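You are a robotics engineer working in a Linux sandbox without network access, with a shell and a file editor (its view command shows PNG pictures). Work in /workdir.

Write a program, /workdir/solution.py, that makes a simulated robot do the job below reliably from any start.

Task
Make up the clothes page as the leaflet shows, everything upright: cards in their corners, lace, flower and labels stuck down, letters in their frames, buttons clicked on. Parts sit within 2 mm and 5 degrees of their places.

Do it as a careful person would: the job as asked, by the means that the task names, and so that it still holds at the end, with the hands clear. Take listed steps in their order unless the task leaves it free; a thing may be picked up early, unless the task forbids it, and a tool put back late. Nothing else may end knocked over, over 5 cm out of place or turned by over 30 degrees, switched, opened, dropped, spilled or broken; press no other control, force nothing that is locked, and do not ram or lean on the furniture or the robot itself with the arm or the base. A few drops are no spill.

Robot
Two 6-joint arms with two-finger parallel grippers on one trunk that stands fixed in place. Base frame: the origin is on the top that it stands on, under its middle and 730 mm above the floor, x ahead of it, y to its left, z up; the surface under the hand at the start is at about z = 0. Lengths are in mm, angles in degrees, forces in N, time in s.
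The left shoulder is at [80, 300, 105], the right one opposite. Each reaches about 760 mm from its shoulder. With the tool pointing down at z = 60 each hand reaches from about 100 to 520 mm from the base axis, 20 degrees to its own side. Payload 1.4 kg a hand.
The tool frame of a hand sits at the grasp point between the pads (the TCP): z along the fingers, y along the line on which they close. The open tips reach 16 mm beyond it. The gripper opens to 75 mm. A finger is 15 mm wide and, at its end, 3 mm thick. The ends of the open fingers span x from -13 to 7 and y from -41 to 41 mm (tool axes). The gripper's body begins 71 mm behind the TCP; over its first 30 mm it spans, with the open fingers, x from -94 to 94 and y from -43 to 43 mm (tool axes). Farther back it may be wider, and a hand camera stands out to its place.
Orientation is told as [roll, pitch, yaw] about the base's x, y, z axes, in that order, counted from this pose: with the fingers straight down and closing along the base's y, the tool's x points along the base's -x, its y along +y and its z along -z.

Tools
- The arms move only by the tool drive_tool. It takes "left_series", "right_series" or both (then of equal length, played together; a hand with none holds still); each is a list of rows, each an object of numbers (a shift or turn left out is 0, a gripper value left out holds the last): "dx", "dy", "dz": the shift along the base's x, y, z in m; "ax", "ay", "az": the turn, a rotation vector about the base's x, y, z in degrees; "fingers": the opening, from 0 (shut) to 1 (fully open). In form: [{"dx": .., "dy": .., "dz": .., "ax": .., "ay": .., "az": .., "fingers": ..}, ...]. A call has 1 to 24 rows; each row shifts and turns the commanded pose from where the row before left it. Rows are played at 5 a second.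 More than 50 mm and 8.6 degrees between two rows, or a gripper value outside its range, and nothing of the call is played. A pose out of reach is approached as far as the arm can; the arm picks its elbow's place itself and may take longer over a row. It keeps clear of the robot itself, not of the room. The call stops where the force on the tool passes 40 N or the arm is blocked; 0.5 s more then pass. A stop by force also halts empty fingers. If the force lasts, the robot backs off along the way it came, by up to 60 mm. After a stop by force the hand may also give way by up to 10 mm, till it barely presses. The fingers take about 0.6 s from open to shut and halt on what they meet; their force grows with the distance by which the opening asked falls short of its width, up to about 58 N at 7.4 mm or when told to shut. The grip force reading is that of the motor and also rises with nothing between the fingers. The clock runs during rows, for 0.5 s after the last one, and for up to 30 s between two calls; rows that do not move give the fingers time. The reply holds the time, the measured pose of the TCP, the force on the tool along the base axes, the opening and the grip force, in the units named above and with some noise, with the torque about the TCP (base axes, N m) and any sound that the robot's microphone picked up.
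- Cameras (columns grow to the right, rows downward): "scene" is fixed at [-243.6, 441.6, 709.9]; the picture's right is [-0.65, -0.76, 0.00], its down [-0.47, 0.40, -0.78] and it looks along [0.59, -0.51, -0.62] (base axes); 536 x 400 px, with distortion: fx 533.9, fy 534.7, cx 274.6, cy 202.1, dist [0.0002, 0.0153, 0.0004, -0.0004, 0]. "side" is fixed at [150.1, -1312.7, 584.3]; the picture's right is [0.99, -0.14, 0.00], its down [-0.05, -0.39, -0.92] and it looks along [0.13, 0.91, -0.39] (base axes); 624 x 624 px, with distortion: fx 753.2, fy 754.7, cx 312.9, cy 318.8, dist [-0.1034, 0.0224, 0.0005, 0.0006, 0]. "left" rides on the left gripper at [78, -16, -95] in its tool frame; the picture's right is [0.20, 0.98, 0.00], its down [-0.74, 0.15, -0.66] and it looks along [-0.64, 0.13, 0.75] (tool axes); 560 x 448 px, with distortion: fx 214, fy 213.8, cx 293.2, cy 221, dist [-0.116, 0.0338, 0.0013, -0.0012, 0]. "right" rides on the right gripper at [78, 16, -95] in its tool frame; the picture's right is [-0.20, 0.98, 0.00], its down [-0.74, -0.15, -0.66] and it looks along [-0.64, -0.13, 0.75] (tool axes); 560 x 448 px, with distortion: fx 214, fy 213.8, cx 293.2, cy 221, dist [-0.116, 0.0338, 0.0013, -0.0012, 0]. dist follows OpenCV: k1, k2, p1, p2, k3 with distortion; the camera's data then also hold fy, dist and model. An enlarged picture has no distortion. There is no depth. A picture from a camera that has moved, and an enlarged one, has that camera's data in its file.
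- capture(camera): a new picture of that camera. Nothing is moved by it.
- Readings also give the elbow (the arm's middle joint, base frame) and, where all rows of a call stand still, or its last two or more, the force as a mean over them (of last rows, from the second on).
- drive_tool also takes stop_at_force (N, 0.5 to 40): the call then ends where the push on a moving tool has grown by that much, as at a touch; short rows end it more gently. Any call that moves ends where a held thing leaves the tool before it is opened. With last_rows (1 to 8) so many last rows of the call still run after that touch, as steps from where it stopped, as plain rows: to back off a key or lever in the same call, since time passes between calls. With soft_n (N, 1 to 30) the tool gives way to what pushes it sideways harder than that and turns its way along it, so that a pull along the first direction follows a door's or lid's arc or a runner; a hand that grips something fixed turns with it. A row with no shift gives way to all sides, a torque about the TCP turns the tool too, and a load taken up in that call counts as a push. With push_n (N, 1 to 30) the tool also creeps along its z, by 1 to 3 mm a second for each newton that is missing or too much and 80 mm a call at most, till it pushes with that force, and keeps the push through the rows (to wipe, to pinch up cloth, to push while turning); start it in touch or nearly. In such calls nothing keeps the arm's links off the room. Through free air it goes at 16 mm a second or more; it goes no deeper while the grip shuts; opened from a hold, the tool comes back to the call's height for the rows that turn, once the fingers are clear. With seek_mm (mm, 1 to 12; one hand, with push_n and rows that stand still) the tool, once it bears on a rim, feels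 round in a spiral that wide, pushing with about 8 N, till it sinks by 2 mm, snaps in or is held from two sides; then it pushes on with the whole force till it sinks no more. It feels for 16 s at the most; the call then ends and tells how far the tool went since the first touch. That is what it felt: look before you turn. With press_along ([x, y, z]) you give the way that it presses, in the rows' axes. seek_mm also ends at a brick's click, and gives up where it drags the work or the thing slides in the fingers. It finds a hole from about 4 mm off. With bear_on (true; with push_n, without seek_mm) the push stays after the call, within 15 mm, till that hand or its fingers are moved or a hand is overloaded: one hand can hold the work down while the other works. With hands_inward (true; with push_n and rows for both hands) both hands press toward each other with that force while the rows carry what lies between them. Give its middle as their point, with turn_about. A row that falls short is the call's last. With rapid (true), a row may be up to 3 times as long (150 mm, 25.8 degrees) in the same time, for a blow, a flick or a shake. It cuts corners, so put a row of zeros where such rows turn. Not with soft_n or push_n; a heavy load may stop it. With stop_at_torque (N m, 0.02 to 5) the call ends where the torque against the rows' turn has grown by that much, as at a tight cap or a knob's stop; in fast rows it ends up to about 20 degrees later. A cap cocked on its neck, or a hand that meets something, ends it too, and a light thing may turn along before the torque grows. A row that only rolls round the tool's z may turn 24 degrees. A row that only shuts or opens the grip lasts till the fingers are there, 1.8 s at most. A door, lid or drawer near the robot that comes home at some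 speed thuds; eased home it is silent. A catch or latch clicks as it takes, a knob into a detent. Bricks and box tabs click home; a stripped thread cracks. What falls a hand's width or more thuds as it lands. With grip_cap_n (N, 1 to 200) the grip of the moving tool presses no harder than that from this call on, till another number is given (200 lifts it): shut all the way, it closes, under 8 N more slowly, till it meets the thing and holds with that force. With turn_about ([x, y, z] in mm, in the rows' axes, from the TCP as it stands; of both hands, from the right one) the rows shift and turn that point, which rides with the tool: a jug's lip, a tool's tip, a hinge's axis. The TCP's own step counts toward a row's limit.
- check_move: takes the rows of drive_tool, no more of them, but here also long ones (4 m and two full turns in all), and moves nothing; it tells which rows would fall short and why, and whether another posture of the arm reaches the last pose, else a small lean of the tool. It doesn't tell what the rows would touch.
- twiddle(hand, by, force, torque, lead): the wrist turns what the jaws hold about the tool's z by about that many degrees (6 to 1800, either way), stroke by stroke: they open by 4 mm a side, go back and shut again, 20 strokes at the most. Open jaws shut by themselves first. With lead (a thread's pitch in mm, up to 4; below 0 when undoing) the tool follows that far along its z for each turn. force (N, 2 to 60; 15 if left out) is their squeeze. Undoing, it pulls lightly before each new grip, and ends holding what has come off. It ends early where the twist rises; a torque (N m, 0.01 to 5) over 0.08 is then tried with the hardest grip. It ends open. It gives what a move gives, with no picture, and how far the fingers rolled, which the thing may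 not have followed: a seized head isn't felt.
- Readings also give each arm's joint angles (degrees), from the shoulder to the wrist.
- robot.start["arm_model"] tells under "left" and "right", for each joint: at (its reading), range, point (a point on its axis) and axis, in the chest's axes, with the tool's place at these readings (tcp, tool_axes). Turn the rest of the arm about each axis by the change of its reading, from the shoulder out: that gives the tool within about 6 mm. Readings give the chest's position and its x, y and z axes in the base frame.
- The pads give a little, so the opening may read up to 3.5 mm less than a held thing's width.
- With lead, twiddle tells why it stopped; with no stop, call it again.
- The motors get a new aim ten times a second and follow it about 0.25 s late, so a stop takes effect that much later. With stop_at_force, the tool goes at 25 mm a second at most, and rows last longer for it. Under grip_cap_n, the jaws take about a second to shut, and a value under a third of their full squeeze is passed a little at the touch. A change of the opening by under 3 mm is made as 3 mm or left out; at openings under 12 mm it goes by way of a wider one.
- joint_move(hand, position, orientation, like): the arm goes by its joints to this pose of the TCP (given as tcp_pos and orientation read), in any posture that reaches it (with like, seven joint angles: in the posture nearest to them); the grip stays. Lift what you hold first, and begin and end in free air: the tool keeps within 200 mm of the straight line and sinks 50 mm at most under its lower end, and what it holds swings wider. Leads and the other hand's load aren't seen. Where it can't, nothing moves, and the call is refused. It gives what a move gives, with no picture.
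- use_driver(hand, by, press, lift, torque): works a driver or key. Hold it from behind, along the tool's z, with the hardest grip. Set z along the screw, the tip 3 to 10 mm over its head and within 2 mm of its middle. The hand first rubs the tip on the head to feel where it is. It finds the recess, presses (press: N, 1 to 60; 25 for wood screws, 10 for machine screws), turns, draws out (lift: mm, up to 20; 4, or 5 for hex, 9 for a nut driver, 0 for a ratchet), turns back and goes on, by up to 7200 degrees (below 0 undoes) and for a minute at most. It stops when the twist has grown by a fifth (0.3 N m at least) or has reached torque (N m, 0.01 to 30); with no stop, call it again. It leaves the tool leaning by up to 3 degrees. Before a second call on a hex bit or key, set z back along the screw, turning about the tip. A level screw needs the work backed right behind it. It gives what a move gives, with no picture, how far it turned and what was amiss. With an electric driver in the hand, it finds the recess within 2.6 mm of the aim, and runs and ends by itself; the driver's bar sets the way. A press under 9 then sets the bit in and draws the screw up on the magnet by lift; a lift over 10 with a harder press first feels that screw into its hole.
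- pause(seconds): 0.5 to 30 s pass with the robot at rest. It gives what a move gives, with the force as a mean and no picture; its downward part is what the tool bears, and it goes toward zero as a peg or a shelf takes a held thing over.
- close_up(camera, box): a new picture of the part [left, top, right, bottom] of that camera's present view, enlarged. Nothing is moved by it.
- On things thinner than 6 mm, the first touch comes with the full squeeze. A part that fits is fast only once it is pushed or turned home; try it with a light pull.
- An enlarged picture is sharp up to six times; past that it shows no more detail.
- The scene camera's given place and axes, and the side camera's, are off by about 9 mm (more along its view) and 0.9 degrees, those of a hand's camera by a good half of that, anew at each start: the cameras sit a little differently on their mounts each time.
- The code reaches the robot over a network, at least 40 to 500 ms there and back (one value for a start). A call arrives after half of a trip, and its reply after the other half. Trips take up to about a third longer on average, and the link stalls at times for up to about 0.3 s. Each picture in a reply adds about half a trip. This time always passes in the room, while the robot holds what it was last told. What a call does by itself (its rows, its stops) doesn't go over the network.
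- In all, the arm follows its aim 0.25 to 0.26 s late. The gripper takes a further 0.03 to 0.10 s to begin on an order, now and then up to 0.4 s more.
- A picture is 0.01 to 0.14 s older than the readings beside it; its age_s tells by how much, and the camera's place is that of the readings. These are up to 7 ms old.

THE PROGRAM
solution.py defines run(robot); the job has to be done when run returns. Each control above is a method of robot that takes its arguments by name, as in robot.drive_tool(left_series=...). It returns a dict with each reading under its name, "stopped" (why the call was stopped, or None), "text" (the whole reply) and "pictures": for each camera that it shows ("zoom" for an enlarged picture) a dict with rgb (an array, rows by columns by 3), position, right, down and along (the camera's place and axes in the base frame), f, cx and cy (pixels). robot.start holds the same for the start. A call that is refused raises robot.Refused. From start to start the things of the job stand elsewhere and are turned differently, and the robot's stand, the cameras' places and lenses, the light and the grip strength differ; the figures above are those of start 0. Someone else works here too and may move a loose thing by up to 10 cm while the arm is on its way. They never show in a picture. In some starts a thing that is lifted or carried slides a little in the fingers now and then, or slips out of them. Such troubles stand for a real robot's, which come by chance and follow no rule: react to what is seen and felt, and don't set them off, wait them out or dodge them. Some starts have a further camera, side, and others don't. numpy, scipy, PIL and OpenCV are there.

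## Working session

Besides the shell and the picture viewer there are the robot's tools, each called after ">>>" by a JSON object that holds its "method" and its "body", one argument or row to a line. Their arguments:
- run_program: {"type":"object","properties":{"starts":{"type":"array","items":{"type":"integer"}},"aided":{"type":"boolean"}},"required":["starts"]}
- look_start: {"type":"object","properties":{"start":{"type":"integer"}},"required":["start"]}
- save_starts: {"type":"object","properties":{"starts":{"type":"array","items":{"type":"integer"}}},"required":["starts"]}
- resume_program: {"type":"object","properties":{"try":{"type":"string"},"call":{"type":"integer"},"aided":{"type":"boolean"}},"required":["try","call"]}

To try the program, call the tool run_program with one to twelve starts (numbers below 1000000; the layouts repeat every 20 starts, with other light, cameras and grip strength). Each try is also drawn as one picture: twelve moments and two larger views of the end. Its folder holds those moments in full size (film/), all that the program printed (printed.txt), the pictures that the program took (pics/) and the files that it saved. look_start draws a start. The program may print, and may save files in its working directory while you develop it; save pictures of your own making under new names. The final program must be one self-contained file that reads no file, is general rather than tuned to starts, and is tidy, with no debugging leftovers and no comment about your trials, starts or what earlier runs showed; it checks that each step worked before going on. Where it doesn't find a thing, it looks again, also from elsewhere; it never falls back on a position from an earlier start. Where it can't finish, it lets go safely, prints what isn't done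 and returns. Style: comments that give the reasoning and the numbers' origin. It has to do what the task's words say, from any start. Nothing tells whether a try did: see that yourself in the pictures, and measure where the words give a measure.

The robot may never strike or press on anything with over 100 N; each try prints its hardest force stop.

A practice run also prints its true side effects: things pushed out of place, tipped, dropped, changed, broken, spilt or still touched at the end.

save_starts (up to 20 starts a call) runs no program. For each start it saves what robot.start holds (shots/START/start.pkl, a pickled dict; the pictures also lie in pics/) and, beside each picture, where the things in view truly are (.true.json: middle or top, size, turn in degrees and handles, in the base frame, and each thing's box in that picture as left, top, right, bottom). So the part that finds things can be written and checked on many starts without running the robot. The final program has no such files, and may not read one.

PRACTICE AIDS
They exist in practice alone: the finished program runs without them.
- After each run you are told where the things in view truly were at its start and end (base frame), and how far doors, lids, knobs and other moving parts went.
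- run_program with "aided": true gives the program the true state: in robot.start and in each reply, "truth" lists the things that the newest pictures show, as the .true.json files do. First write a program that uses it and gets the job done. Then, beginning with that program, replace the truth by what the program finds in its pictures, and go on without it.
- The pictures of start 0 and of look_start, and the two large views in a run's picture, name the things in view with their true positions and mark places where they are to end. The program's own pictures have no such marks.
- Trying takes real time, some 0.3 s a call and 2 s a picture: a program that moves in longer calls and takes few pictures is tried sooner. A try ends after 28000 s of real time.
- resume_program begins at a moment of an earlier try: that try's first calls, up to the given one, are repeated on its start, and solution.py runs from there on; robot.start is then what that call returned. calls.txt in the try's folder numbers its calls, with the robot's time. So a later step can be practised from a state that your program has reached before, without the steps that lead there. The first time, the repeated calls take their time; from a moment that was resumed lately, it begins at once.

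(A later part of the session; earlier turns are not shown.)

```bash
cd /workdir; cat src/30_model.py src/40_room.py src/45_fingers.py
```

```text
# ---------------------------------------------------------------------------------------------
# Where the hand truly is
# ---------------------------------------------------------------------------------------------

JOINTS = [0, 1, 3, 4, 5, 6]    # the third of the seven readings is a filler
TIP_BEYOND_TCP = 16
STRAIGHT_ELBOW = 30            # nearer to straight, the elbow has little leverage left
# Where the search for the page begins: in the middle of the space that both hands reach.
BASE_GUESS = pose((-45, -330, -22), rot(0, 0, 90))


class ArmModel:
    """Maps motor angles to the true pose of the hand camera in the page frame.

    The readings are off by degrees, so the arm's stand, the joints' zeros, the wrist's sag and
    the camera's mount are fitted to the poses that the page's dots give."""

    # How far the 6 stand, 6 zero, 2 sag and 6 mount figures may be off (mm, degrees).
    DOUBT = np.array([150, 60, 15, 1, 1, 5] + [3] * 6 + [0.3] * 2 + [5] * 3 + [0.6] * 3, float)
    # Play between motor and link, which no reading shows (degrees).
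    PLAY = np.array([0.13, 0.04, 0.04, 0.06, 0.12, 0.08])

    def __init__(self, start, side):
        told = start["arm_model"][side]
        chest = pose(start["chest position"], np.array(start["chest axes"]).T)
        self.at = np.array(told["at"])[JOINTS]
        self.low, self.high = np.array(told["range"])[JOINTS].T
        self.points = apply(chest, np.array(told["point"])[JOINTS])
        axes = np.array(told["axis"])[JOINTS] @ chest[:3, :3].T
        self.axes = axes / norm(axes, axis=1)[:, None]
        self.tool = chest @ pose(told["tcp"], rot(turn_of(np.array(told["tool_axes"]).T)))
        self.mount = inverse(read_pose(start, side)) @ camera_pose(start["pictures"][side])
        self.fingertips = inverse(self.mount) @ pose((0, 0, TIP_BEYOND_TCP))
        self.errors = np.zeros(len(self.DOUBT))
        self.doubt = np.diag(self.DOUBT ** 2)
        self.sightings = []

    def chain(self, angles):
        """Tool pose, and a point on and the direction of each joint axis, in the base frame."""
        axes, shift, points, directions = np.eye(3), np.zeros(3), [], []
        for point, axis, angle in zip(self.points, self.axes, angles - self.at):
            points.append(axes @ point + shift)
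            directions.append(axes @ axis)
            axes = axes @ cv2.Rodrigues(axis * (angle * DEGREE))[0]
            shift = points[-1] - axes @ point
        return pose(shift, axes) @ self.tool, np.array(points), np.array(directions)

    @staticmethod
    def jacobian(place, points, directions):
        """Step of a frame at `place` per degree of each joint."""
        arm = place - points
        sweep = (directions[:, [1, 2, 0]] * arm[:, [2, 0, 1]]
                 - directions[:, [2, 0, 1]] * arm[:, [1, 2, 0]])
        return np.vstack([sweep.T * DEGREE, directions.T])

    def told(self, angles):
        """The TCP as the robot itself reckons it, and its Jacobian."""
        tool, points, directions = self.chain(angles)
        return tool, self.jacobian(tool[:3, 3], points, directions)

    def camera(self, angles):
        """True camera pose, and its slopes by the fitted figures."""
        _, points, directions = self.chain(angles)
        # The hand's weight hangs about 1.6 times as far out from the wrist as the roll joint.
        levers = self.jacobian(points[3] + 1.6 * (points[5] - points[3]), points, directions)[2, 3:5]
        true = angles + self.errors[6:12]
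        true[3:5] += self.errors[12:14] * levers
        tool, points, directions = self.chain(true)
        stand = self.stand()
        camera = stand @ tool @ self.mount @ moved(np.eye(4), self.errors[14:])
        joints = self.jacobian(camera[:3, 3], apply(stand, points), directions @ stand[:3, :3].T)
        by_stand = np.eye(6)
        by_stand[:3, 3:] = -cross_matrix(camera[:3, 3] - stand[:3, 3]) * DEGREE
        by_mount = np.kron(np.eye(2), camera[:3, :3])
        return camera, np.hstack([by_stand, joints, joints[:, 3:5] * levers, by_mount])

    def stand(self):
        return moved(BASE_GUESS, self.errors[:6])

    def hand(self, angles):
        """True hand frame (tool axes, origin between the fingertips), and its Jacobian."""
        camera, slopes = self.camera(angles)
        hand = camera @ self.fingertips
        joints = slopes[:, 6:12].copy()
        joints[:3] -= cross_matrix(hand[:3, 3] - camera[:3, 3]) @ joints[3:] * DEGREE
        return hand, joints

    def scatter(self, slopes):
        """Covariance of one camera pose: the joints' play, and what the model leaves out."""
        play = slopes[:, 6:12] * self.PLAY
        return play @ play.T + np.diag([0.25] * 3 + [0.05] * 3) ** 2

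    def learn(self, angles, camera):
        """Adds one true camera pose and refits the errors to all of them."""
        self.sightings.append((angles, camera))
        for _ in range(3 if len(self.sightings) < 6 else 1):
            known, pull = np.diag(self.DOUBT ** -2), -self.errors / self.DOUBT ** 2
            for seen_at, seen in self.sightings:
                guess, slopes = self.camera(seen_at)
                miss, weight = gap(guess, seen), np.linalg.inv(self.scatter(slopes))
                if len(self.sightings) > 6:
                    weight = weight / max(1, miss @ weight @ miss / 20)
                known += slopes.T @ weight @ slopes
                pull += slopes.T @ weight @ miss
            self.doubt = np.linalg.inv(known)
            self.errors = self.errors + self.doubt @ pull

    @staticmethod
    def solve(forward, goal, angles):
        """Damped Newton inverse of `forward`; None if the goal is beyond the arm's length."""
        weights = np.array([1, 1, 1, 3.5, 3.5, 3.5])
        for _ in range(25):
            now, slopes = forward(angles)
            miss, slopes = gap(now, goal) * weights, slopes * weights[:, None]
            if norm(miss) < 0.01:
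                return angles
            change = slopes.T @ np.linalg.solve(slopes @ slopes.T + 0.002 * np.eye(6), miss)
            angles = angles + change * min(1, 30 / np.abs(change).max())
        return None

    def postures(self, hands):
        """Motor angles for many true hand poses at once, in closed form.

        Shoulder, elbow and wrist pitch turn in one upright plane, and the last two axes meet
        in a point of that plane."""
        shoulder_at = np.array([0, 0, 90, 90, 90, 0.0])
        tool, points, directions = self.chain(shoulder_at)
        wrist = np.r_[points[5, :2], points[4, 2]]
        hand_in_tool = self.mount @ moved(np.eye(4), self.errors[14:]) @ self.fingertips
        tools = inverse(self.stand()) @ np.reshape(hands, (-1, 4, 4)) @ inverse(hand_in_tool)
        centre = tools[:, :3, :3] @ apply(inverse(tool), wrist) + tools[:, :3, 3] - points[0]
        swing = np.arctan2(centre[:, 1], centre[:, 0])
        in_plane = Rotation.from_rotvec(-swing[:, None] * UP).as_matrix() @ tools[:, :3, :3]
        pitch, lean, roll = Rotation.from_matrix(in_plane @ tool[:3, :3].T).as_euler("YXZ").T

        # In the plane, a link is a complex number (up + i * out) that a joint turns.
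        upper, fore, last, first = ((b - a) @ (1j, 0, 1) for a, b in (
            points[1:3], points[2:4], (points[3], wrist), points[0:2]))
        span = centre[:, 2] + 1j * norm(centre[:, :2], axis=1) - first - last * np.exp(1j * pitch)
        cosine = (abs(span) ** 2 - abs(upper) ** 2 - abs(fore) ** 2) / (2 * abs(upper * fore))
        elbow = np.arccos(np.clip(cosine, -1, 1)) - np.angle(fore / upper)
        shoulder = np.angle(span / (upper + fore * np.exp(1j * elbow)))
        turns = np.degrees(np.c_[swing, shoulder, elbow, pitch - shoulder - elbow, lean, roll])
        senses = np.sign(directions[range(6), [2, 1, 1, 1, 0, 2]])
        return shoulder_at + turns * senses - self.errors[6:12]

    def spare(self, hands):
        """Degrees left to the nearest joint limit; the stretched elbow counts as one."""
        angles = self.postures(hands)
        low = np.maximum(self.low, [-110, -88, STRAIGHT_ELBOW, -88, 2, -118])
        return np.minimum(angles - low, self.high - angles).min(axis=1)


# ---------------------------------------------------------------------------------------------
# What the hand must keep clear of
# ---------------------------------------------------------------------------------------------

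FULL_OPENING = 75
FINGER_FRONT, FINGER_BACK = 5.7, -6.5    # the flat end of a finger, along the hand's x


def finger(opening, heights):
    """Points on the finger at +y, at these heights over its end. It is a plate with one upright
    edge and one at 45 degrees, 3 mm thick at the end and 24 mm at the root."""
    return np.array([(x, opening / 2 + y, -h) for h in heights
                     for x in np.linspace(FINGER_BACK - h, FINGER_FRONT, 3)
                     for y in (0, np.interp(h, (0, 28, 66), (2.8, 8, 24)))])


def jaws(opening):
    one = finger(opening, (0, 3, 6, 10, 15, 21, 28, 40))
    return np.vstack([one, one * (1, -1, 1)])


# The undersides of the gripper's body, of the camera and of the wrist, in the hand frame.
BODY = np.array([*itertools.product((-94, -60, -27, 6), (-48, -16, 16, 48), (-72,)),
                 *itertools.product((55, 105), (-40, -13, 13, 40), (-88, -140)),
                 *itertools.product((-100, -44, 12), (-50, 50), (-180,))])


# Height maps of the work place have one cell to the millimetre.
MAP_LOW, MAP_HIGH = np.array([-600, -400]), np.array([640, 400])


def cells(points):
    return np.int32(np.clip(np.asarray(points)[..., :2], MAP_LOW, MAP_HIGH) - MAP_LOW + 0.5)


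def under(heights, points):
    at = cells(points)
    return heights[at[..., 1], at[..., 0]]


def headroom(heights, frames, points):
    """For each frame, how far its points could sink before one touches."""
    frames = np.float32(frames).reshape(-1, 4, 4)
    placed = np.float32(points) @ frames[:, :3, :3].transpose(0, 2, 1) + frames[:, None, :3, 3]
    return (placed[..., 2] - under(heights, placed)).min(axis=1)


def grown(heights, margin):
    return cv2.dilate(heights, disc(margin) if margin < 5 else np.ones((2 * margin + 1,) * 2))


class Room:
    """What is known of the work place."""

    def __init__(self, parts):
        self.parts = parts
        self.floor = np.full((MAP_HIGH - MAP_LOW + 1)[::-1], TABLE, np.float32)
        for areas, height in (([MAT_AREA], MAT), ([PAGE_AREA], 0), (STOPS, STOP_HEIGHT), (RIMS, RIM_HEIGHT),
                              ([bar(stud, 2) for stud in STUDS], STUD_HEIGHT)):
            for low, high in areas:
                cv2.rectangle(self.floor, cells(low), cells(high), height, -1)
        self.fixed = self.floor.copy()
        self.clutter = self.floor.copy()
        self.table = sheet(MAP_LOW, MAP_HIGH, 2, TABLE)
        self.seen, self.bare = np.zeros((2, *self.table.shape[:2]), bool)

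    def add(self, corners, height):
        """Enters a thing that stays where it is."""
        top = np.full_like(self.fixed, TABLE)
        cv2.fillConvexPoly(top, cv2.convexHull(cells(corners)), height)
        self.fixed = np.maximum(self.fixed, top)

    def note(self, view):
        """Enters as clutter whatever big patch of the table no picture has shown bare."""
        colours, seen = view.sample(self.table)
        seen &= norm(self.table - view.camera[:3, 3], axis=2) < 420
        self.seen |= seen
        self.bare |= opened(seen & is_bare(blur(colours, 0.7)), 2) > 0
        covered = opened(self.seen & ~self.bare & (self.floor[::2, ::2] == TABLE), 9)
        # Beside the mat that is a crumpled cloth; behind it, the leaflet, leaning back by 30 degrees.
        rise = np.minimum(4 * 2 * cv2.distanceTransform(covered, cv2.DIST_L2, 3), 45)
        x, y, (end, back) = self.table[..., 0], self.table[..., 1], MAT_AREA[1]
        foot = (covered > 0) & (abs(x) < end) & (y > back) & (y < back + 45)
        if foot.any():
            rise = np.where((x >= x[foot].min()) & (x <= x[foot].max()) & (y > back),
                            1.8 * np.maximum(y - y[foot].min(), 0), rise)
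        self.clutter = cv2.resize(np.float32(TABLE + rise), self.floor.shape[::-1])

    def heights(self, without=None):
        """The map with all known parts on it."""
        heights = self.floor.copy()
        known = [part.corners() for part in self.parts if part.pose is not None and part is not without]
        for corners in sorted(known, key=lambda points: points[:, 2].max()):
            cv2.fillConvexPoly(heights, cv2.convexHull(cells(corners)), corners[:, 2].max())
        return np.maximum(heights, np.maximum(self.fixed, self.clutter))


def hide_gripper(view, fingertips, opening):
    """Marks the pixels that show the camera's own gripper."""
    pieces = [finger(opening, heights) * (1, side, 1) for side in (1, -1) for heights in ((0.6, 28), (28, 66, 80))]
    half = max(48, opening / 2 + 25)
    pieces.append(np.array(list(itertools.product((-94, 8), (-half, 0, half), (-68, -125)))))
    for piece in pieces:
        pixels = view.project(apply(view.camera @ fingertips, piece))
        cv2.fillConvexPoly(view.clear, cv2.convexHull(np.int32(pixels)), 0)
    view.clear = cv2.erode(view.clear, disc(2 + view.focal[0] / 300), borderValue=0)


def measure_fingertips(view, fingertips, opening):
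    """Corrects the hand frame in the camera by the dark fingertips in front of the light page."""
    # Seen from the camera, each rounded end peaks 1.8 mm out from its pad and 1.2 mm up.
    peaks = np.array([(FINGER_FRONT, side * (opening / 2 + 1.8), -1.2) for side in (1, -1)])
    window = sheet((-5, -5), (5, 5), 0.05)[..., [2, 0, 1]]
    found = []
    for peak in peaks:
        pixels = view.project(apply(view.camera @ fingertips, peak + window))
        grey = blur(view.at(view.rgb, pixels)[..., 1], 2)
        rows, columns = np.nonzero(cv2.threshold(grey, 0, 1, cv2.THRESH_BINARY_INV | cv2.THRESH_OTSU)[1])
        if not len(rows) or not 30 < rows.max() < 170:
            return fingertips
        found.append(pixels[rows.max(), int(columns[rows > rows.max() - 10].mean())])
    return robust_fit(lambda hand: (view.project(apply(view.camera @ hand, peaks)) - found).ravel(),
                      fingertips, np.diag(np.array([1, 1, 1, 0.4, 0.4, 0.4]) ** -2), 0.8, rounds=12)


def page_white(view):
    """The colour that this camera gives to the page where it is well lit."""
    pixels = view.project(DOTS + (DOT_PITCH / 2, 0, 0))
    values = view.at(view.rgb, pixels)[view.at(view.clear, pixels) > 0].astype(np.float32) + BLACK
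    return np.median(values[values[:, 1] >= np.median(values[:, 1])], axis=0)
```

```bash
cd /workdir; cat src/42_find.py src/50_hand.py
```

```text
# ---------------------------------------------------------------------------------------------
# Finding parts
# ---------------------------------------------------------------------------------------------

MAT_TINT, TABLE_TINT = np.array([-0.21, -0.01]), np.array([0.07, -0.16])


def is_bare(colours):
    """Whether a colour is the mat's, the table's or a blend of the two."""
    tints, span = tint_of(colours) - MAT_TINT, TABLE_TINT - MAT_TINT
    return norm(tints - np.clip(tints @ span / (span @ span), -0.1, 1.1)[..., None] * span, axis=-1) < 0.055


def opened(mask, radius):
    return cv2.morphologyEx(np.uint8(mask), cv2.MORPH_OPEN, disc(radius))


def candidates(view, room, spot):
    """Yields (part, point on a line of sight) where a wide picture may show a missing part.
    Parts that the caller finds meanwhile are left out from then on."""
    pitch = 1.5
    grid = sheet(spot[:2] - (220, 180), spot[:2] + (220, 180), pitch)
    colours, seen = view.sample(grid)
    colours = blur(colours, 0.7)
    eye = view.camera[:3, 3]
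    usable = ((cv2.erode(np.uint8(seen), disc(10 / pitch), borderValue=0) > 0) & (unit(eye - grid)[..., 2] > 0.64)
              & (under(room.clutter, eye + (grid - eye) * (1 - TABLE / eye[2])) < TABLE + 25))

    def free():
        mask = np.zeros(seen.shape, np.uint8)
        for part in room.parts:
            if part.pose is not None and norm(part.pose[:3, 3] - spot) < 280:
                shadow = (view.on_level(view.project(part.corners()), 0) - grid[0, 0])[:, :2] / pitch
                cv2.fillConvexPoly(mask, cv2.convexHull(np.int32(np.clip(shadow, -999, 999))), 1)
        return cv2.dilate(mask, disc(2)) == 0

    # Flat parts are islands on the mat; sides and stands add up to 20 mm to their size.
    things = seen & free() & (under(room.floor, grid) == MAT) & (likeness(colours, MAT_TINT) < 0.1)
    for outline in cv2.findContours(opened(things, 3), cv2.RETR_EXTERNAL, cv2.CHAIN_APPROX_SIMPLE)[0]:
        middle, sides, _ = cv2.minAreaRect(outline)
        x, y = np.clip(np.int32(middle), 0, np.subtract(seen.shape[::-1], 1))
        island = cv2.erode(cv2.fillPoly(np.zeros(seen.shape, np.uint8), [outline], 1), disc(2)) > 0
        extras = {part: np.sort(sides)[::-1] * pitch - part.size[:2] for part in room.parts if part.is_flat}
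        fitting = [part for part, extra in extras.items() if -4 < extra.min() and extra.max() < 20]
        for part in sorted(fitting, key=lambda part: colour_gap(part, colours[island]))[:2]:
            if part.pose is None and (usable & free())[y, x]:
                yield part, grid[y, x]

    # The others are spots of their own tint, outside any card that isn't known yet.
    usable &= opened(things, 19 / pitch) == 0
    missing = {tuple(part.tint): part for part in room.parts if part.pose is None and not part.is_flat}
    spots = []
    for part in missing.values():
        like = np.float32(likeness(colours, part.tint) * (seen & free()))
        strength = blur(like, 4 / pitch) - blur(like, 12 / pitch)
        peaks = usable & (strength == cv2.dilate(strength, disc(9))) & (strength > 0.3)
        spots += [(strength[y, x], y, x, tuple(part.tint)) for y, x in np.argwhere(peaks)]
    for _, y, x, tint in sorted(spots, reverse=True)[:16]:
        part = next((part for part in room.parts if part.pose is None and tuple(part.tint) == tint), None)
        if part and free()[y, x]:
            yield part, grid[y, x]


def colour_gap(part, colours):
    """How unlike a part these colours are on average; shade counts little."""
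    mean = colours.reshape(-1, 3).mean(axis=0)
    return np.hypot(norm(tint_of(mean) - part.tint), 0.2 * (mean.mean() - part.shade))


def face_points(part, share):
    """A grid on the middle of a part's top."""
    half = part.size[:2] / 2 * share
    return sheet(-half, half, half.min() / 6, part.size[2] / 2).reshape(-1, 3)


def foot_of(part, frame):
    return part.corners(frame)[:, 2].min()


def lies(part, leaning):
    """Turns in which a part may lie, one for each way that it can look."""
    if part.is_flat:
        # Until its print is known, a part counts as laid out for the reader, give or take 90 degrees.
        limit = 180 if len(part.marks) else 90
        tips = [rot(*(tip * way), 0) for tip in (8, 20) for way in circle(4)] if leaning else [np.eye(3)]
        return [rot(0, 0, yaw) @ tip for yaw in range(-limit, limit, 3) for tip in tips]
    tips = (15, 30, 45, 60, 75) if leaning else (0, 90)
    return [rot(0, 0, yaw) @ rot(tip, 0, 0) for tip in tips
            for yaw in range(0, {0: 1 if part.shape.is_round else 90, 90: 180}.get(tip, 360), 6 + 4 * leaning)]


def recognise(view, room, part, point, reach, on_stand):
    """The pose of a part that lies somewhere within `reach` of a line of sight, or None."""
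    pixel = view.project(point)
    ground = np.concatenate([view.on_level(pixel, height) for height in (8, TABLE)])
    levels = {STAND} if on_stand else {*under(room.floor, ground), *under(view.relief, ground)}
    uneven = np.ptp(under(view.relief, ground.mean(axis=0) + sheet((-1, -1), (1, 1), 0.2) * (reach + part.size[0] / 2)))
    plain = part if part.kind != "tile" else part.unlettered()
    best, quality = None, 0.0
    for leaning in (False, True):
        frames = [pose(view.on_level(pixel, level - foot_of(part, pose(axes=axes)))[0], axes)
                  for level in levels for axes in lies(part, leaning)]
        ties = loosely(part, 0.5 if on_stand else 3, 10 if leaning else 0.3)
        for score, frame in search_shape(view, plain, frames, reach)[:5]:
            if on_stand:
                frame = slid(view, frame, STAND - foot_of(part, frame))
            frame, share = fit_shape(view, plain, frame, ties)
            # A leaning pose has more ways to fit, so it has to fit clearly better.
            if score * share > quality * (1.25 if leaning else 1):
                best, quality = frame, score * share
        if on_stand or not uneven or not 0.15 < quality < 0.55:
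            break
    if quality < 0.35 or not has_colour_of(view, room, part, best):
        return None
    return set_down(view, plain, best, on_stand)


def has_colour_of(view, room, part, frame):
    """Whether what fills this outline is in full view, and more like this part than like another."""
    if part.is_flat:
        points = face_points(part, 0.9)
    else:
        edges, roles = part.shape.edges(apply(inverse(frame), view.camera[:3, 3]))
        points = (edges[:, 0] - 1.5 * edges[:, 2])[roles == OUTLINE]
    colours, seen = view.sample(apply(frame, points))
    shown = seen & view.reaches(apply(frame, points))
    rivals = [other for other in room.parts if other.kind == part.kind or not (part.is_flat or other.is_flat)]
    return (seen.mean() > 0.85 and shown.mean() > 0.3
            and colour_gap(part, colours[shown]) <= min(colour_gap(other, colours[shown]) for other in rivals))


def loosely(part, height, tilt):
    """Ties for a fit. Of the flower only the pearl is fitted, which tells no turn and no distance."""
    return firmness([5, 5, 0.05, 0.01, 0.01, 0.01] if part.kind == "flower" else [5, 5, height, tilt, tilt, 8])


def slid(view, frame, rise):
    """The frame slid along its line of sight till it is that much higher."""
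    sight = view.camera[:3, 3] - frame[:3, 3]
    return moved(frame, sight * rise / sight[2])


def set_down(view, part, frame, on_stand):
    """Size tells distance only to a few millimetres, so the part is slid along the line of
    sight onto the nearest thing that can bear it."""
    levels = np.unique(STAND if on_stand else under(view.relief, frame[:3, 3] + sheet((-6, -6), (6, 6), 3)))
    rise = min(levels - foot_of(part, frame), key=abs)
    return frame if abs(rise) > 5 else fit_shape(view, part, slid(view, frame, rise), loosely(part, 0.1, 0.3))[0]


def track(view, part, frame, stiffness, turns, reach=6):
    """A part's pose near a known one, perhaps turned by one of `turns`; None if it isn't there."""
    part = part if part.top_known else part.unlettered()
    frames = [moved(frame, np.r_[0, 0, 0, turn]) for turn in turns]
    score, nearest = search_shape(view, part, frames, reach)[0]
    found, share = fit_shape(view, part, nearest, stiffness, frame)
    return found if score > 0.2 and share > 0.5 else None


def find_top(view, part):
    """Turns the pose of a tile or button within its outline to suit the face that shows.
    Gives False if no face shows well enough to tell."""
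    frame = part.pose if view.facing(part.pose) > 0 else part.pose @ pose(axes=rot(180, 0, 0))
    points = apply(frame, face_points(part, 0.6 if part.kind == "tile" else 0.42))
    colours, seen = view.sample(points)
    seen &= view.reaches(points)
    if view.facing(frame) < 0.25 or seen.mean() < 0.6:
        return False
    dark, middle, light = np.percentile(colours[seen].mean(axis=1), (6, 50, 94))
    if part.kind == "tile":
        lettered = read_letter(view, part, frame)
        if lettered is None and light - dark > 0.35:
            return False
        underside, frame = lettered is None, frame if lettered is None else lettered
    else:
        underside = middle - dark > 0.25      # the socket is a dark hole
    part.pose = frame @ pose(axes=rot(180 * underside, 0, 0))
    return True


# ---------------------------------------------------------------------------------------------
# One arm with its gripper and camera
# ---------------------------------------------------------------------------------------------

# The motors hold like springs of 80 N m/rad (arm) and 10 N m/rad (wrist); here in N mm/degree^2.
STIFFNESS = np.array([80, 80, 80, 10, 10, 10]) * 1000 * DEGREE ** 2
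# A joint sticks until its aim is this many degrees ahead of it.
FRICTION = np.array([0.3, 0.65, 0.43, 0.45, 0.45, 0.35])
SHOULDER = np.eye(6)[1]
HOVER = 35
# Parts of a hand camera's picture: all that is clear of the gripper; the jaws with the page
# before them; the fingertips alone.
WIDE_BOX, JAWS_BOX, TIPS_BOX = (130, 20, 460, 284), (190, 90, 410, 266), (240, 155, 360, 251)


class Mishap(Exception):
    """A step did not go as planned, so the hand has to get clear and look again."""


def pointing(place, yaw, tilt=0.0, lean=0.0):
    """Hand pose. At yaw 0 the jaws close along X and the camera looks on from -Y; a positive
    tilt lowers the camera's side."""
    down = np.array([[0, -1, 0], [-1, 0, 0], [0, 0, -1.0]])
    return pose(place, rot(0, 0, yaw) @ rot(0, lean, 0) @ rot(tilt, 0, 0) @ down)


class Hand:
    def __init__(self, robot, side, room):
        self.robot, self.side, self.room = robot, side, room
        self.outward = 1 if side == "right" else -1
        self.model = ArmModel(robot.start, side)
        self.lens = View(robot.start["pictures"][side], np.eye(4))
        self.white = np.ones(3, np.float32)
        self.read(robot.start)
        self.aim = self.angles.copy()
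        self.lag = FRICTION * (1, -1, -1, 1, 1, 1)     # angles less aim, after settle()
        self.drift = np.eye(4)                         # true pose = drift @ modelled pose, hereabouts
        self.load = np.zeros((0, 3))                   # corners of the held part, in the hand frame
        self.parked = False

    def read(self, reply):
        rough = np.array(reply[self.side + "_joint angles"])[JOINTS]
        # The pose is told more finely than the angles from which it comes.
        exact = self.model.solve(self.model.told, read_pose(reply, self.side), rough)
        self.angles = rough if exact is None else exact
        self.opening = reply[self.side + "_gripper_width"]
        self.reply = reply

    def frame(self):
        return self.drift @ self.model.hand(self.angles)[0]

    def foot(self):
        """Where the arm stands."""
        return apply(self.model.stand(), self.model.points[0])[:2]

    def drive(self, path, opening=None, **options):
        """Leads the motors' aim through these angles, one row each."""
        rows, last = [], self.model.told(self.aim)[0]
        for angles in path:
            tool = self.model.told(angles)[0]
            step = gap(last, tool)
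            count = int(max(norm(step[:3]) / 49, norm(step[3:]) / 8.5)) + 1
            values = np.r_[step[:3] / 1000, step[3:]] / count
            rows += [dict(zip(("dx", "dy", "dz", "ax", "ay", "az"), values.tolist())) for _ in range(count)]
            last = tool
        if opening is not None:
            rows[0]["fingers"] = float(np.clip(opening / FULL_OPENING, 0, 1))
        self.parked = False
        for first in range(0, len(rows), 24):
            self.read(self.robot.drive_tool(**{self.side + "_series": rows[first:first + 24]}, **options))
            if self.reply["stopped"]:
                self.aim = self.angles.copy()
                raise Mishap(f"the {self.side} arm was stopped: {self.reply['stopped']}")
        self.aim = np.array(path[-1])

    def travel(self, goal, opening=None):
        """Goes to a pose in free air, by the joints, lifted at the shoulder over what is in the way."""
        self.drift = np.eye(4)
        end = self.model.postures(goal)[0]
        step = gap(self.model.hand(self.aim)[0], goal)
        count = int(max(norm(step[:3]) / 35, np.abs(end - self.aim).max() / 7.5, norm(step[3:]) / 7.5)) + 2
        path = np.linspace(self.aim, end, 3 * count + 1)
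        hands, slopes = zip(*map(self.model.hand, path))
        points = np.vstack([jaws(max(self.opening, opening or 0)), BODY, self.load])
        short = np.clip(14 - headroom(grown(self.room.heights(), 10), hands, points), 0, 80)
        lift = np.minimum(np.maximum.accumulate(short), np.maximum.accumulate(short[::-1])[::-1])
        lift = maximum_filter1d(lift, 7) / np.minimum(np.array(slopes)[:, 2, 1], -3)
        path = list((path + np.outer(lift, SHOULDER))[::3])
        self.drive(path[:int(lift[0] < -1)] + path + [end] * 2, opening)
        if np.abs(self.angles - end).max() > 4:
            self.aim = self.angles.copy()
            raise Mishap(f"the {self.side} arm fell short of its goal")

    def settle(self, goal):
        """Goes to a nearby pose. Friction leaves each joint short by the same angle every time
        that it comes from the same side, so all of them come in slowly from a posture 20 mm up."""
        angles = self.model.solve(self.model.hand, inverse(self.drift) @ goal, self.angles)
        if angles is None or (angles < self.model.low).any() or (angles > self.model.high).any():
            raise Mishap(f"the {self.side} arm does not reach")
        slopes = self.model.hand(angles)[1]
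        back = np.array([1.1, -1.7, -1.3, 0, 0, 1.5])
        back[3:5] = -np.linalg.solve(slopes[:2, 3:5], slopes[:2] @ back)
        self.drive([angles - self.lag + back * share for share in (1, 1, 0.7, 0.45, 0.25, 0.1, 0, 0, 0)])
        self.lag += 0.6 * (self.angles - angles)

    def settle_within(self, goal, across, up):
        for _ in range(6):
            self.settle(goal)
            miss = gap(self.frame(), goal)
            if norm(miss[:2]) < across and abs(miss[2]) < up:
                return
        raise Mishap(f"the {self.side} hand does not get to its place")

    def lift(self, height):
        """Goes straight up. Each joint's aim first takes up its friction, so that all start together."""
        start = self.model.hand(self.angles)[0]
        ends = [raised(start, height * share) for share in (0, 0.1, 0.25, 0.45, 0.7, 1)]
        path = self.model.postures(ends)
        path = np.clip(path + self.angles - path[0], self.model.low + 1, self.model.high - 1)
        self.drive(path + FRICTION * np.clip((path[-1] - path[0]) * HOVER / height, -1, 1))

    def lower(self, depth):
        """Lets the hand down by the shoulder alone; the other joints stick and add no error."""
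        goal = self.aim - depth * SHOULDER / self.model.hand(self.angles)[1][2, 1]
        self.drive([*np.linspace(self.aim, goal, int(depth / 2) + 2)[1:], goal, goal])

    def descent(self):
        """The step that a millimetre of lower() makes."""
        slopes = self.model.hand(self.angles)[1][:, 1]
        return slopes / -slopes[2]

    def press(self, resting, force):
        """Winds the motors' springs up from the aim `resting`, so that they push straight down."""
        goal = resting - force * self.model.hand(self.angles)[1][2] / STIFFNESS
        self.drive([*np.linspace(self.aim, goal, 4)[1:], goal, goal, goal])

    def shut(self, force):
        self.drive([self.aim] * 5, 0, grip_cap_n=force)

    def open(self, opening):
        self.drive([self.aim] * 4, opening)
        self.load = self.load[:0]

    def look(self, box=None, part=None):
        """A picture, placed by the page's dots if it shows them and by the arm's model if not."""
        if box is None:
            picture = self.robot.capture(camera=self.side)["pictures"][self.side]
        else:
            picture = self.robot.close_up(camera=self.side, box=[int(edge) for edge in box])["pictures"]["zoom"]
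        camera, slopes = self.model.camera(self.angles)
        view = View(picture, self.drift @ camera)
        view.white, view.relief = self.white, self.room.heights(without=part)
        hide_gripper(view, self.model.fingertips, self.opening)
        if len(self.model.sightings) >= 5 or find_page(view):
            pixels = find_dots(view, 104)
            doubt = self.model.scatter(slopes) + slopes @ self.model.doubt @ slopes.T
            view.dots = fit_dots(view, pixels, np.linalg.inv(doubt))
            self.drift = view.camera @ inverse(camera)
        return view

    def box(self, spot, radius):
        """The part of the picture that shows this much round a spot."""
        pixels = self.lens.project(spot + radius * np.c_[circle(8), np.zeros(8)], self.model.camera(self.angles)[0])
        low, high = pixels.min(axis=0) - 8, pixels.max(axis=0) + 8
        half = self.lens.size / 2 * np.clip(((high - low) / self.lens.size).max(), 1 / 6, 0.7)
        middle = np.clip((low + high) / 2, half, self.lens.size - half)
        return np.r_[middle - half, middle + half]

    def vantage(self, spot, height, yaws, slant=0.35):
        """(cost, hand pose) for looking down on a spot, past the fingers, from about this height,
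        slant and one of these sides; the cost is infinite if there is no such pose."""
        eye = inverse(self.model.fingertips)[:3, 3]
        hands, costs = [], []
        for yaw, turn, tilt in itertools.product(yaws, range(-45, 46, 15), range(-20, 41, 10)):
            axes, ahead = pointing(spot, yaw + turn, tilt)[:3, :3], rot(0, 0, yaw + turn)[:, 1]
            for back, extra in itertools.product((-0.1, 0.15, 0.35, 0.55, 0.8, 1.1), (0, -25, 25, 50)):
                if 2 < np.degrees(np.arctan(back)) - tilt < 24:
                    hands.append(pose(spot + (height + extra) * (UP - back * ahead) - axes @ eye, axes))
                    costs.append(abs(turn) / 4 + abs(tilt) / 2 + 40 * abs(back - slant) + abs(extra) / 2)
        room = headroom(grown(self.room.heights(), 10), hands, np.vstack([jaws(12), jaws(FULL_OPENING), BODY]))
        costs = np.where((self.model.spare(hands) > 3) & (room > 15), costs, np.inf)
        return costs.min(), hands[costs.argmin()]

    def calibrate(self):
        """Looks at the page from all round, which shows the arm's errors, and at the fingertips."""
        out, whites = self.outward, []
        for x, y, z, yaw, tilt, lean in ((50, -40, 80, 10, 0, 0), (20, -50, 65, 0, 0, 0), (70, -20, 65, 50, 10, 8),
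                                         (60, 0, 50, 95, 25, 0), (50, 20, 50, 135, 0, -8), (30, 0, 40, 90, -10, 0),
                                         (20, -20, 40, 40, 25, -10), (10, -30, 50, -40, -5, 10),
                                         (0, -10, 50, -55, 20, 0), (0, 0, 35, 0, 25, 0)):
            goal = pointing((out * x, y, z if self.model.sightings else 80), out * yaw, tilt, out * lean)
            nearer = [moved(goal, (out * 8 * k, -6 * k, 0)) for k in range(25)]
            reached = self.model.spare(nearer) > 4
            if reached.any():
                self.travel(nearer[reached.argmax()], 12)
                view = self.look(WIDE_BOX)
                if view.dots > 30:
                    self.model.learn(self.angles, view.camera)
                    whites.append(page_white(view))
        if len(whites) < 5:
            raise Mishap(f"the {self.side} camera does not find the page")
        self.white = np.median(whites, axis=0)
        self.model.fingertips = inverse(moved(np.eye(4), self.model.errors[14:])) @ self.model.fingertips
        self.travel(pointing((-14 + out * 43, -72, 27), 0), 38)
        self.model.fingertips = measure_fingertips(self.look(TIPS_BOX), self.model.fingertips, self.opening)

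    def park(self):
        if not self.parked:
            self.travel(pointing((*self.foot() + (self.outward * 150, 150), 120), -self.outward * 45, 15))
            self.parked = True
```

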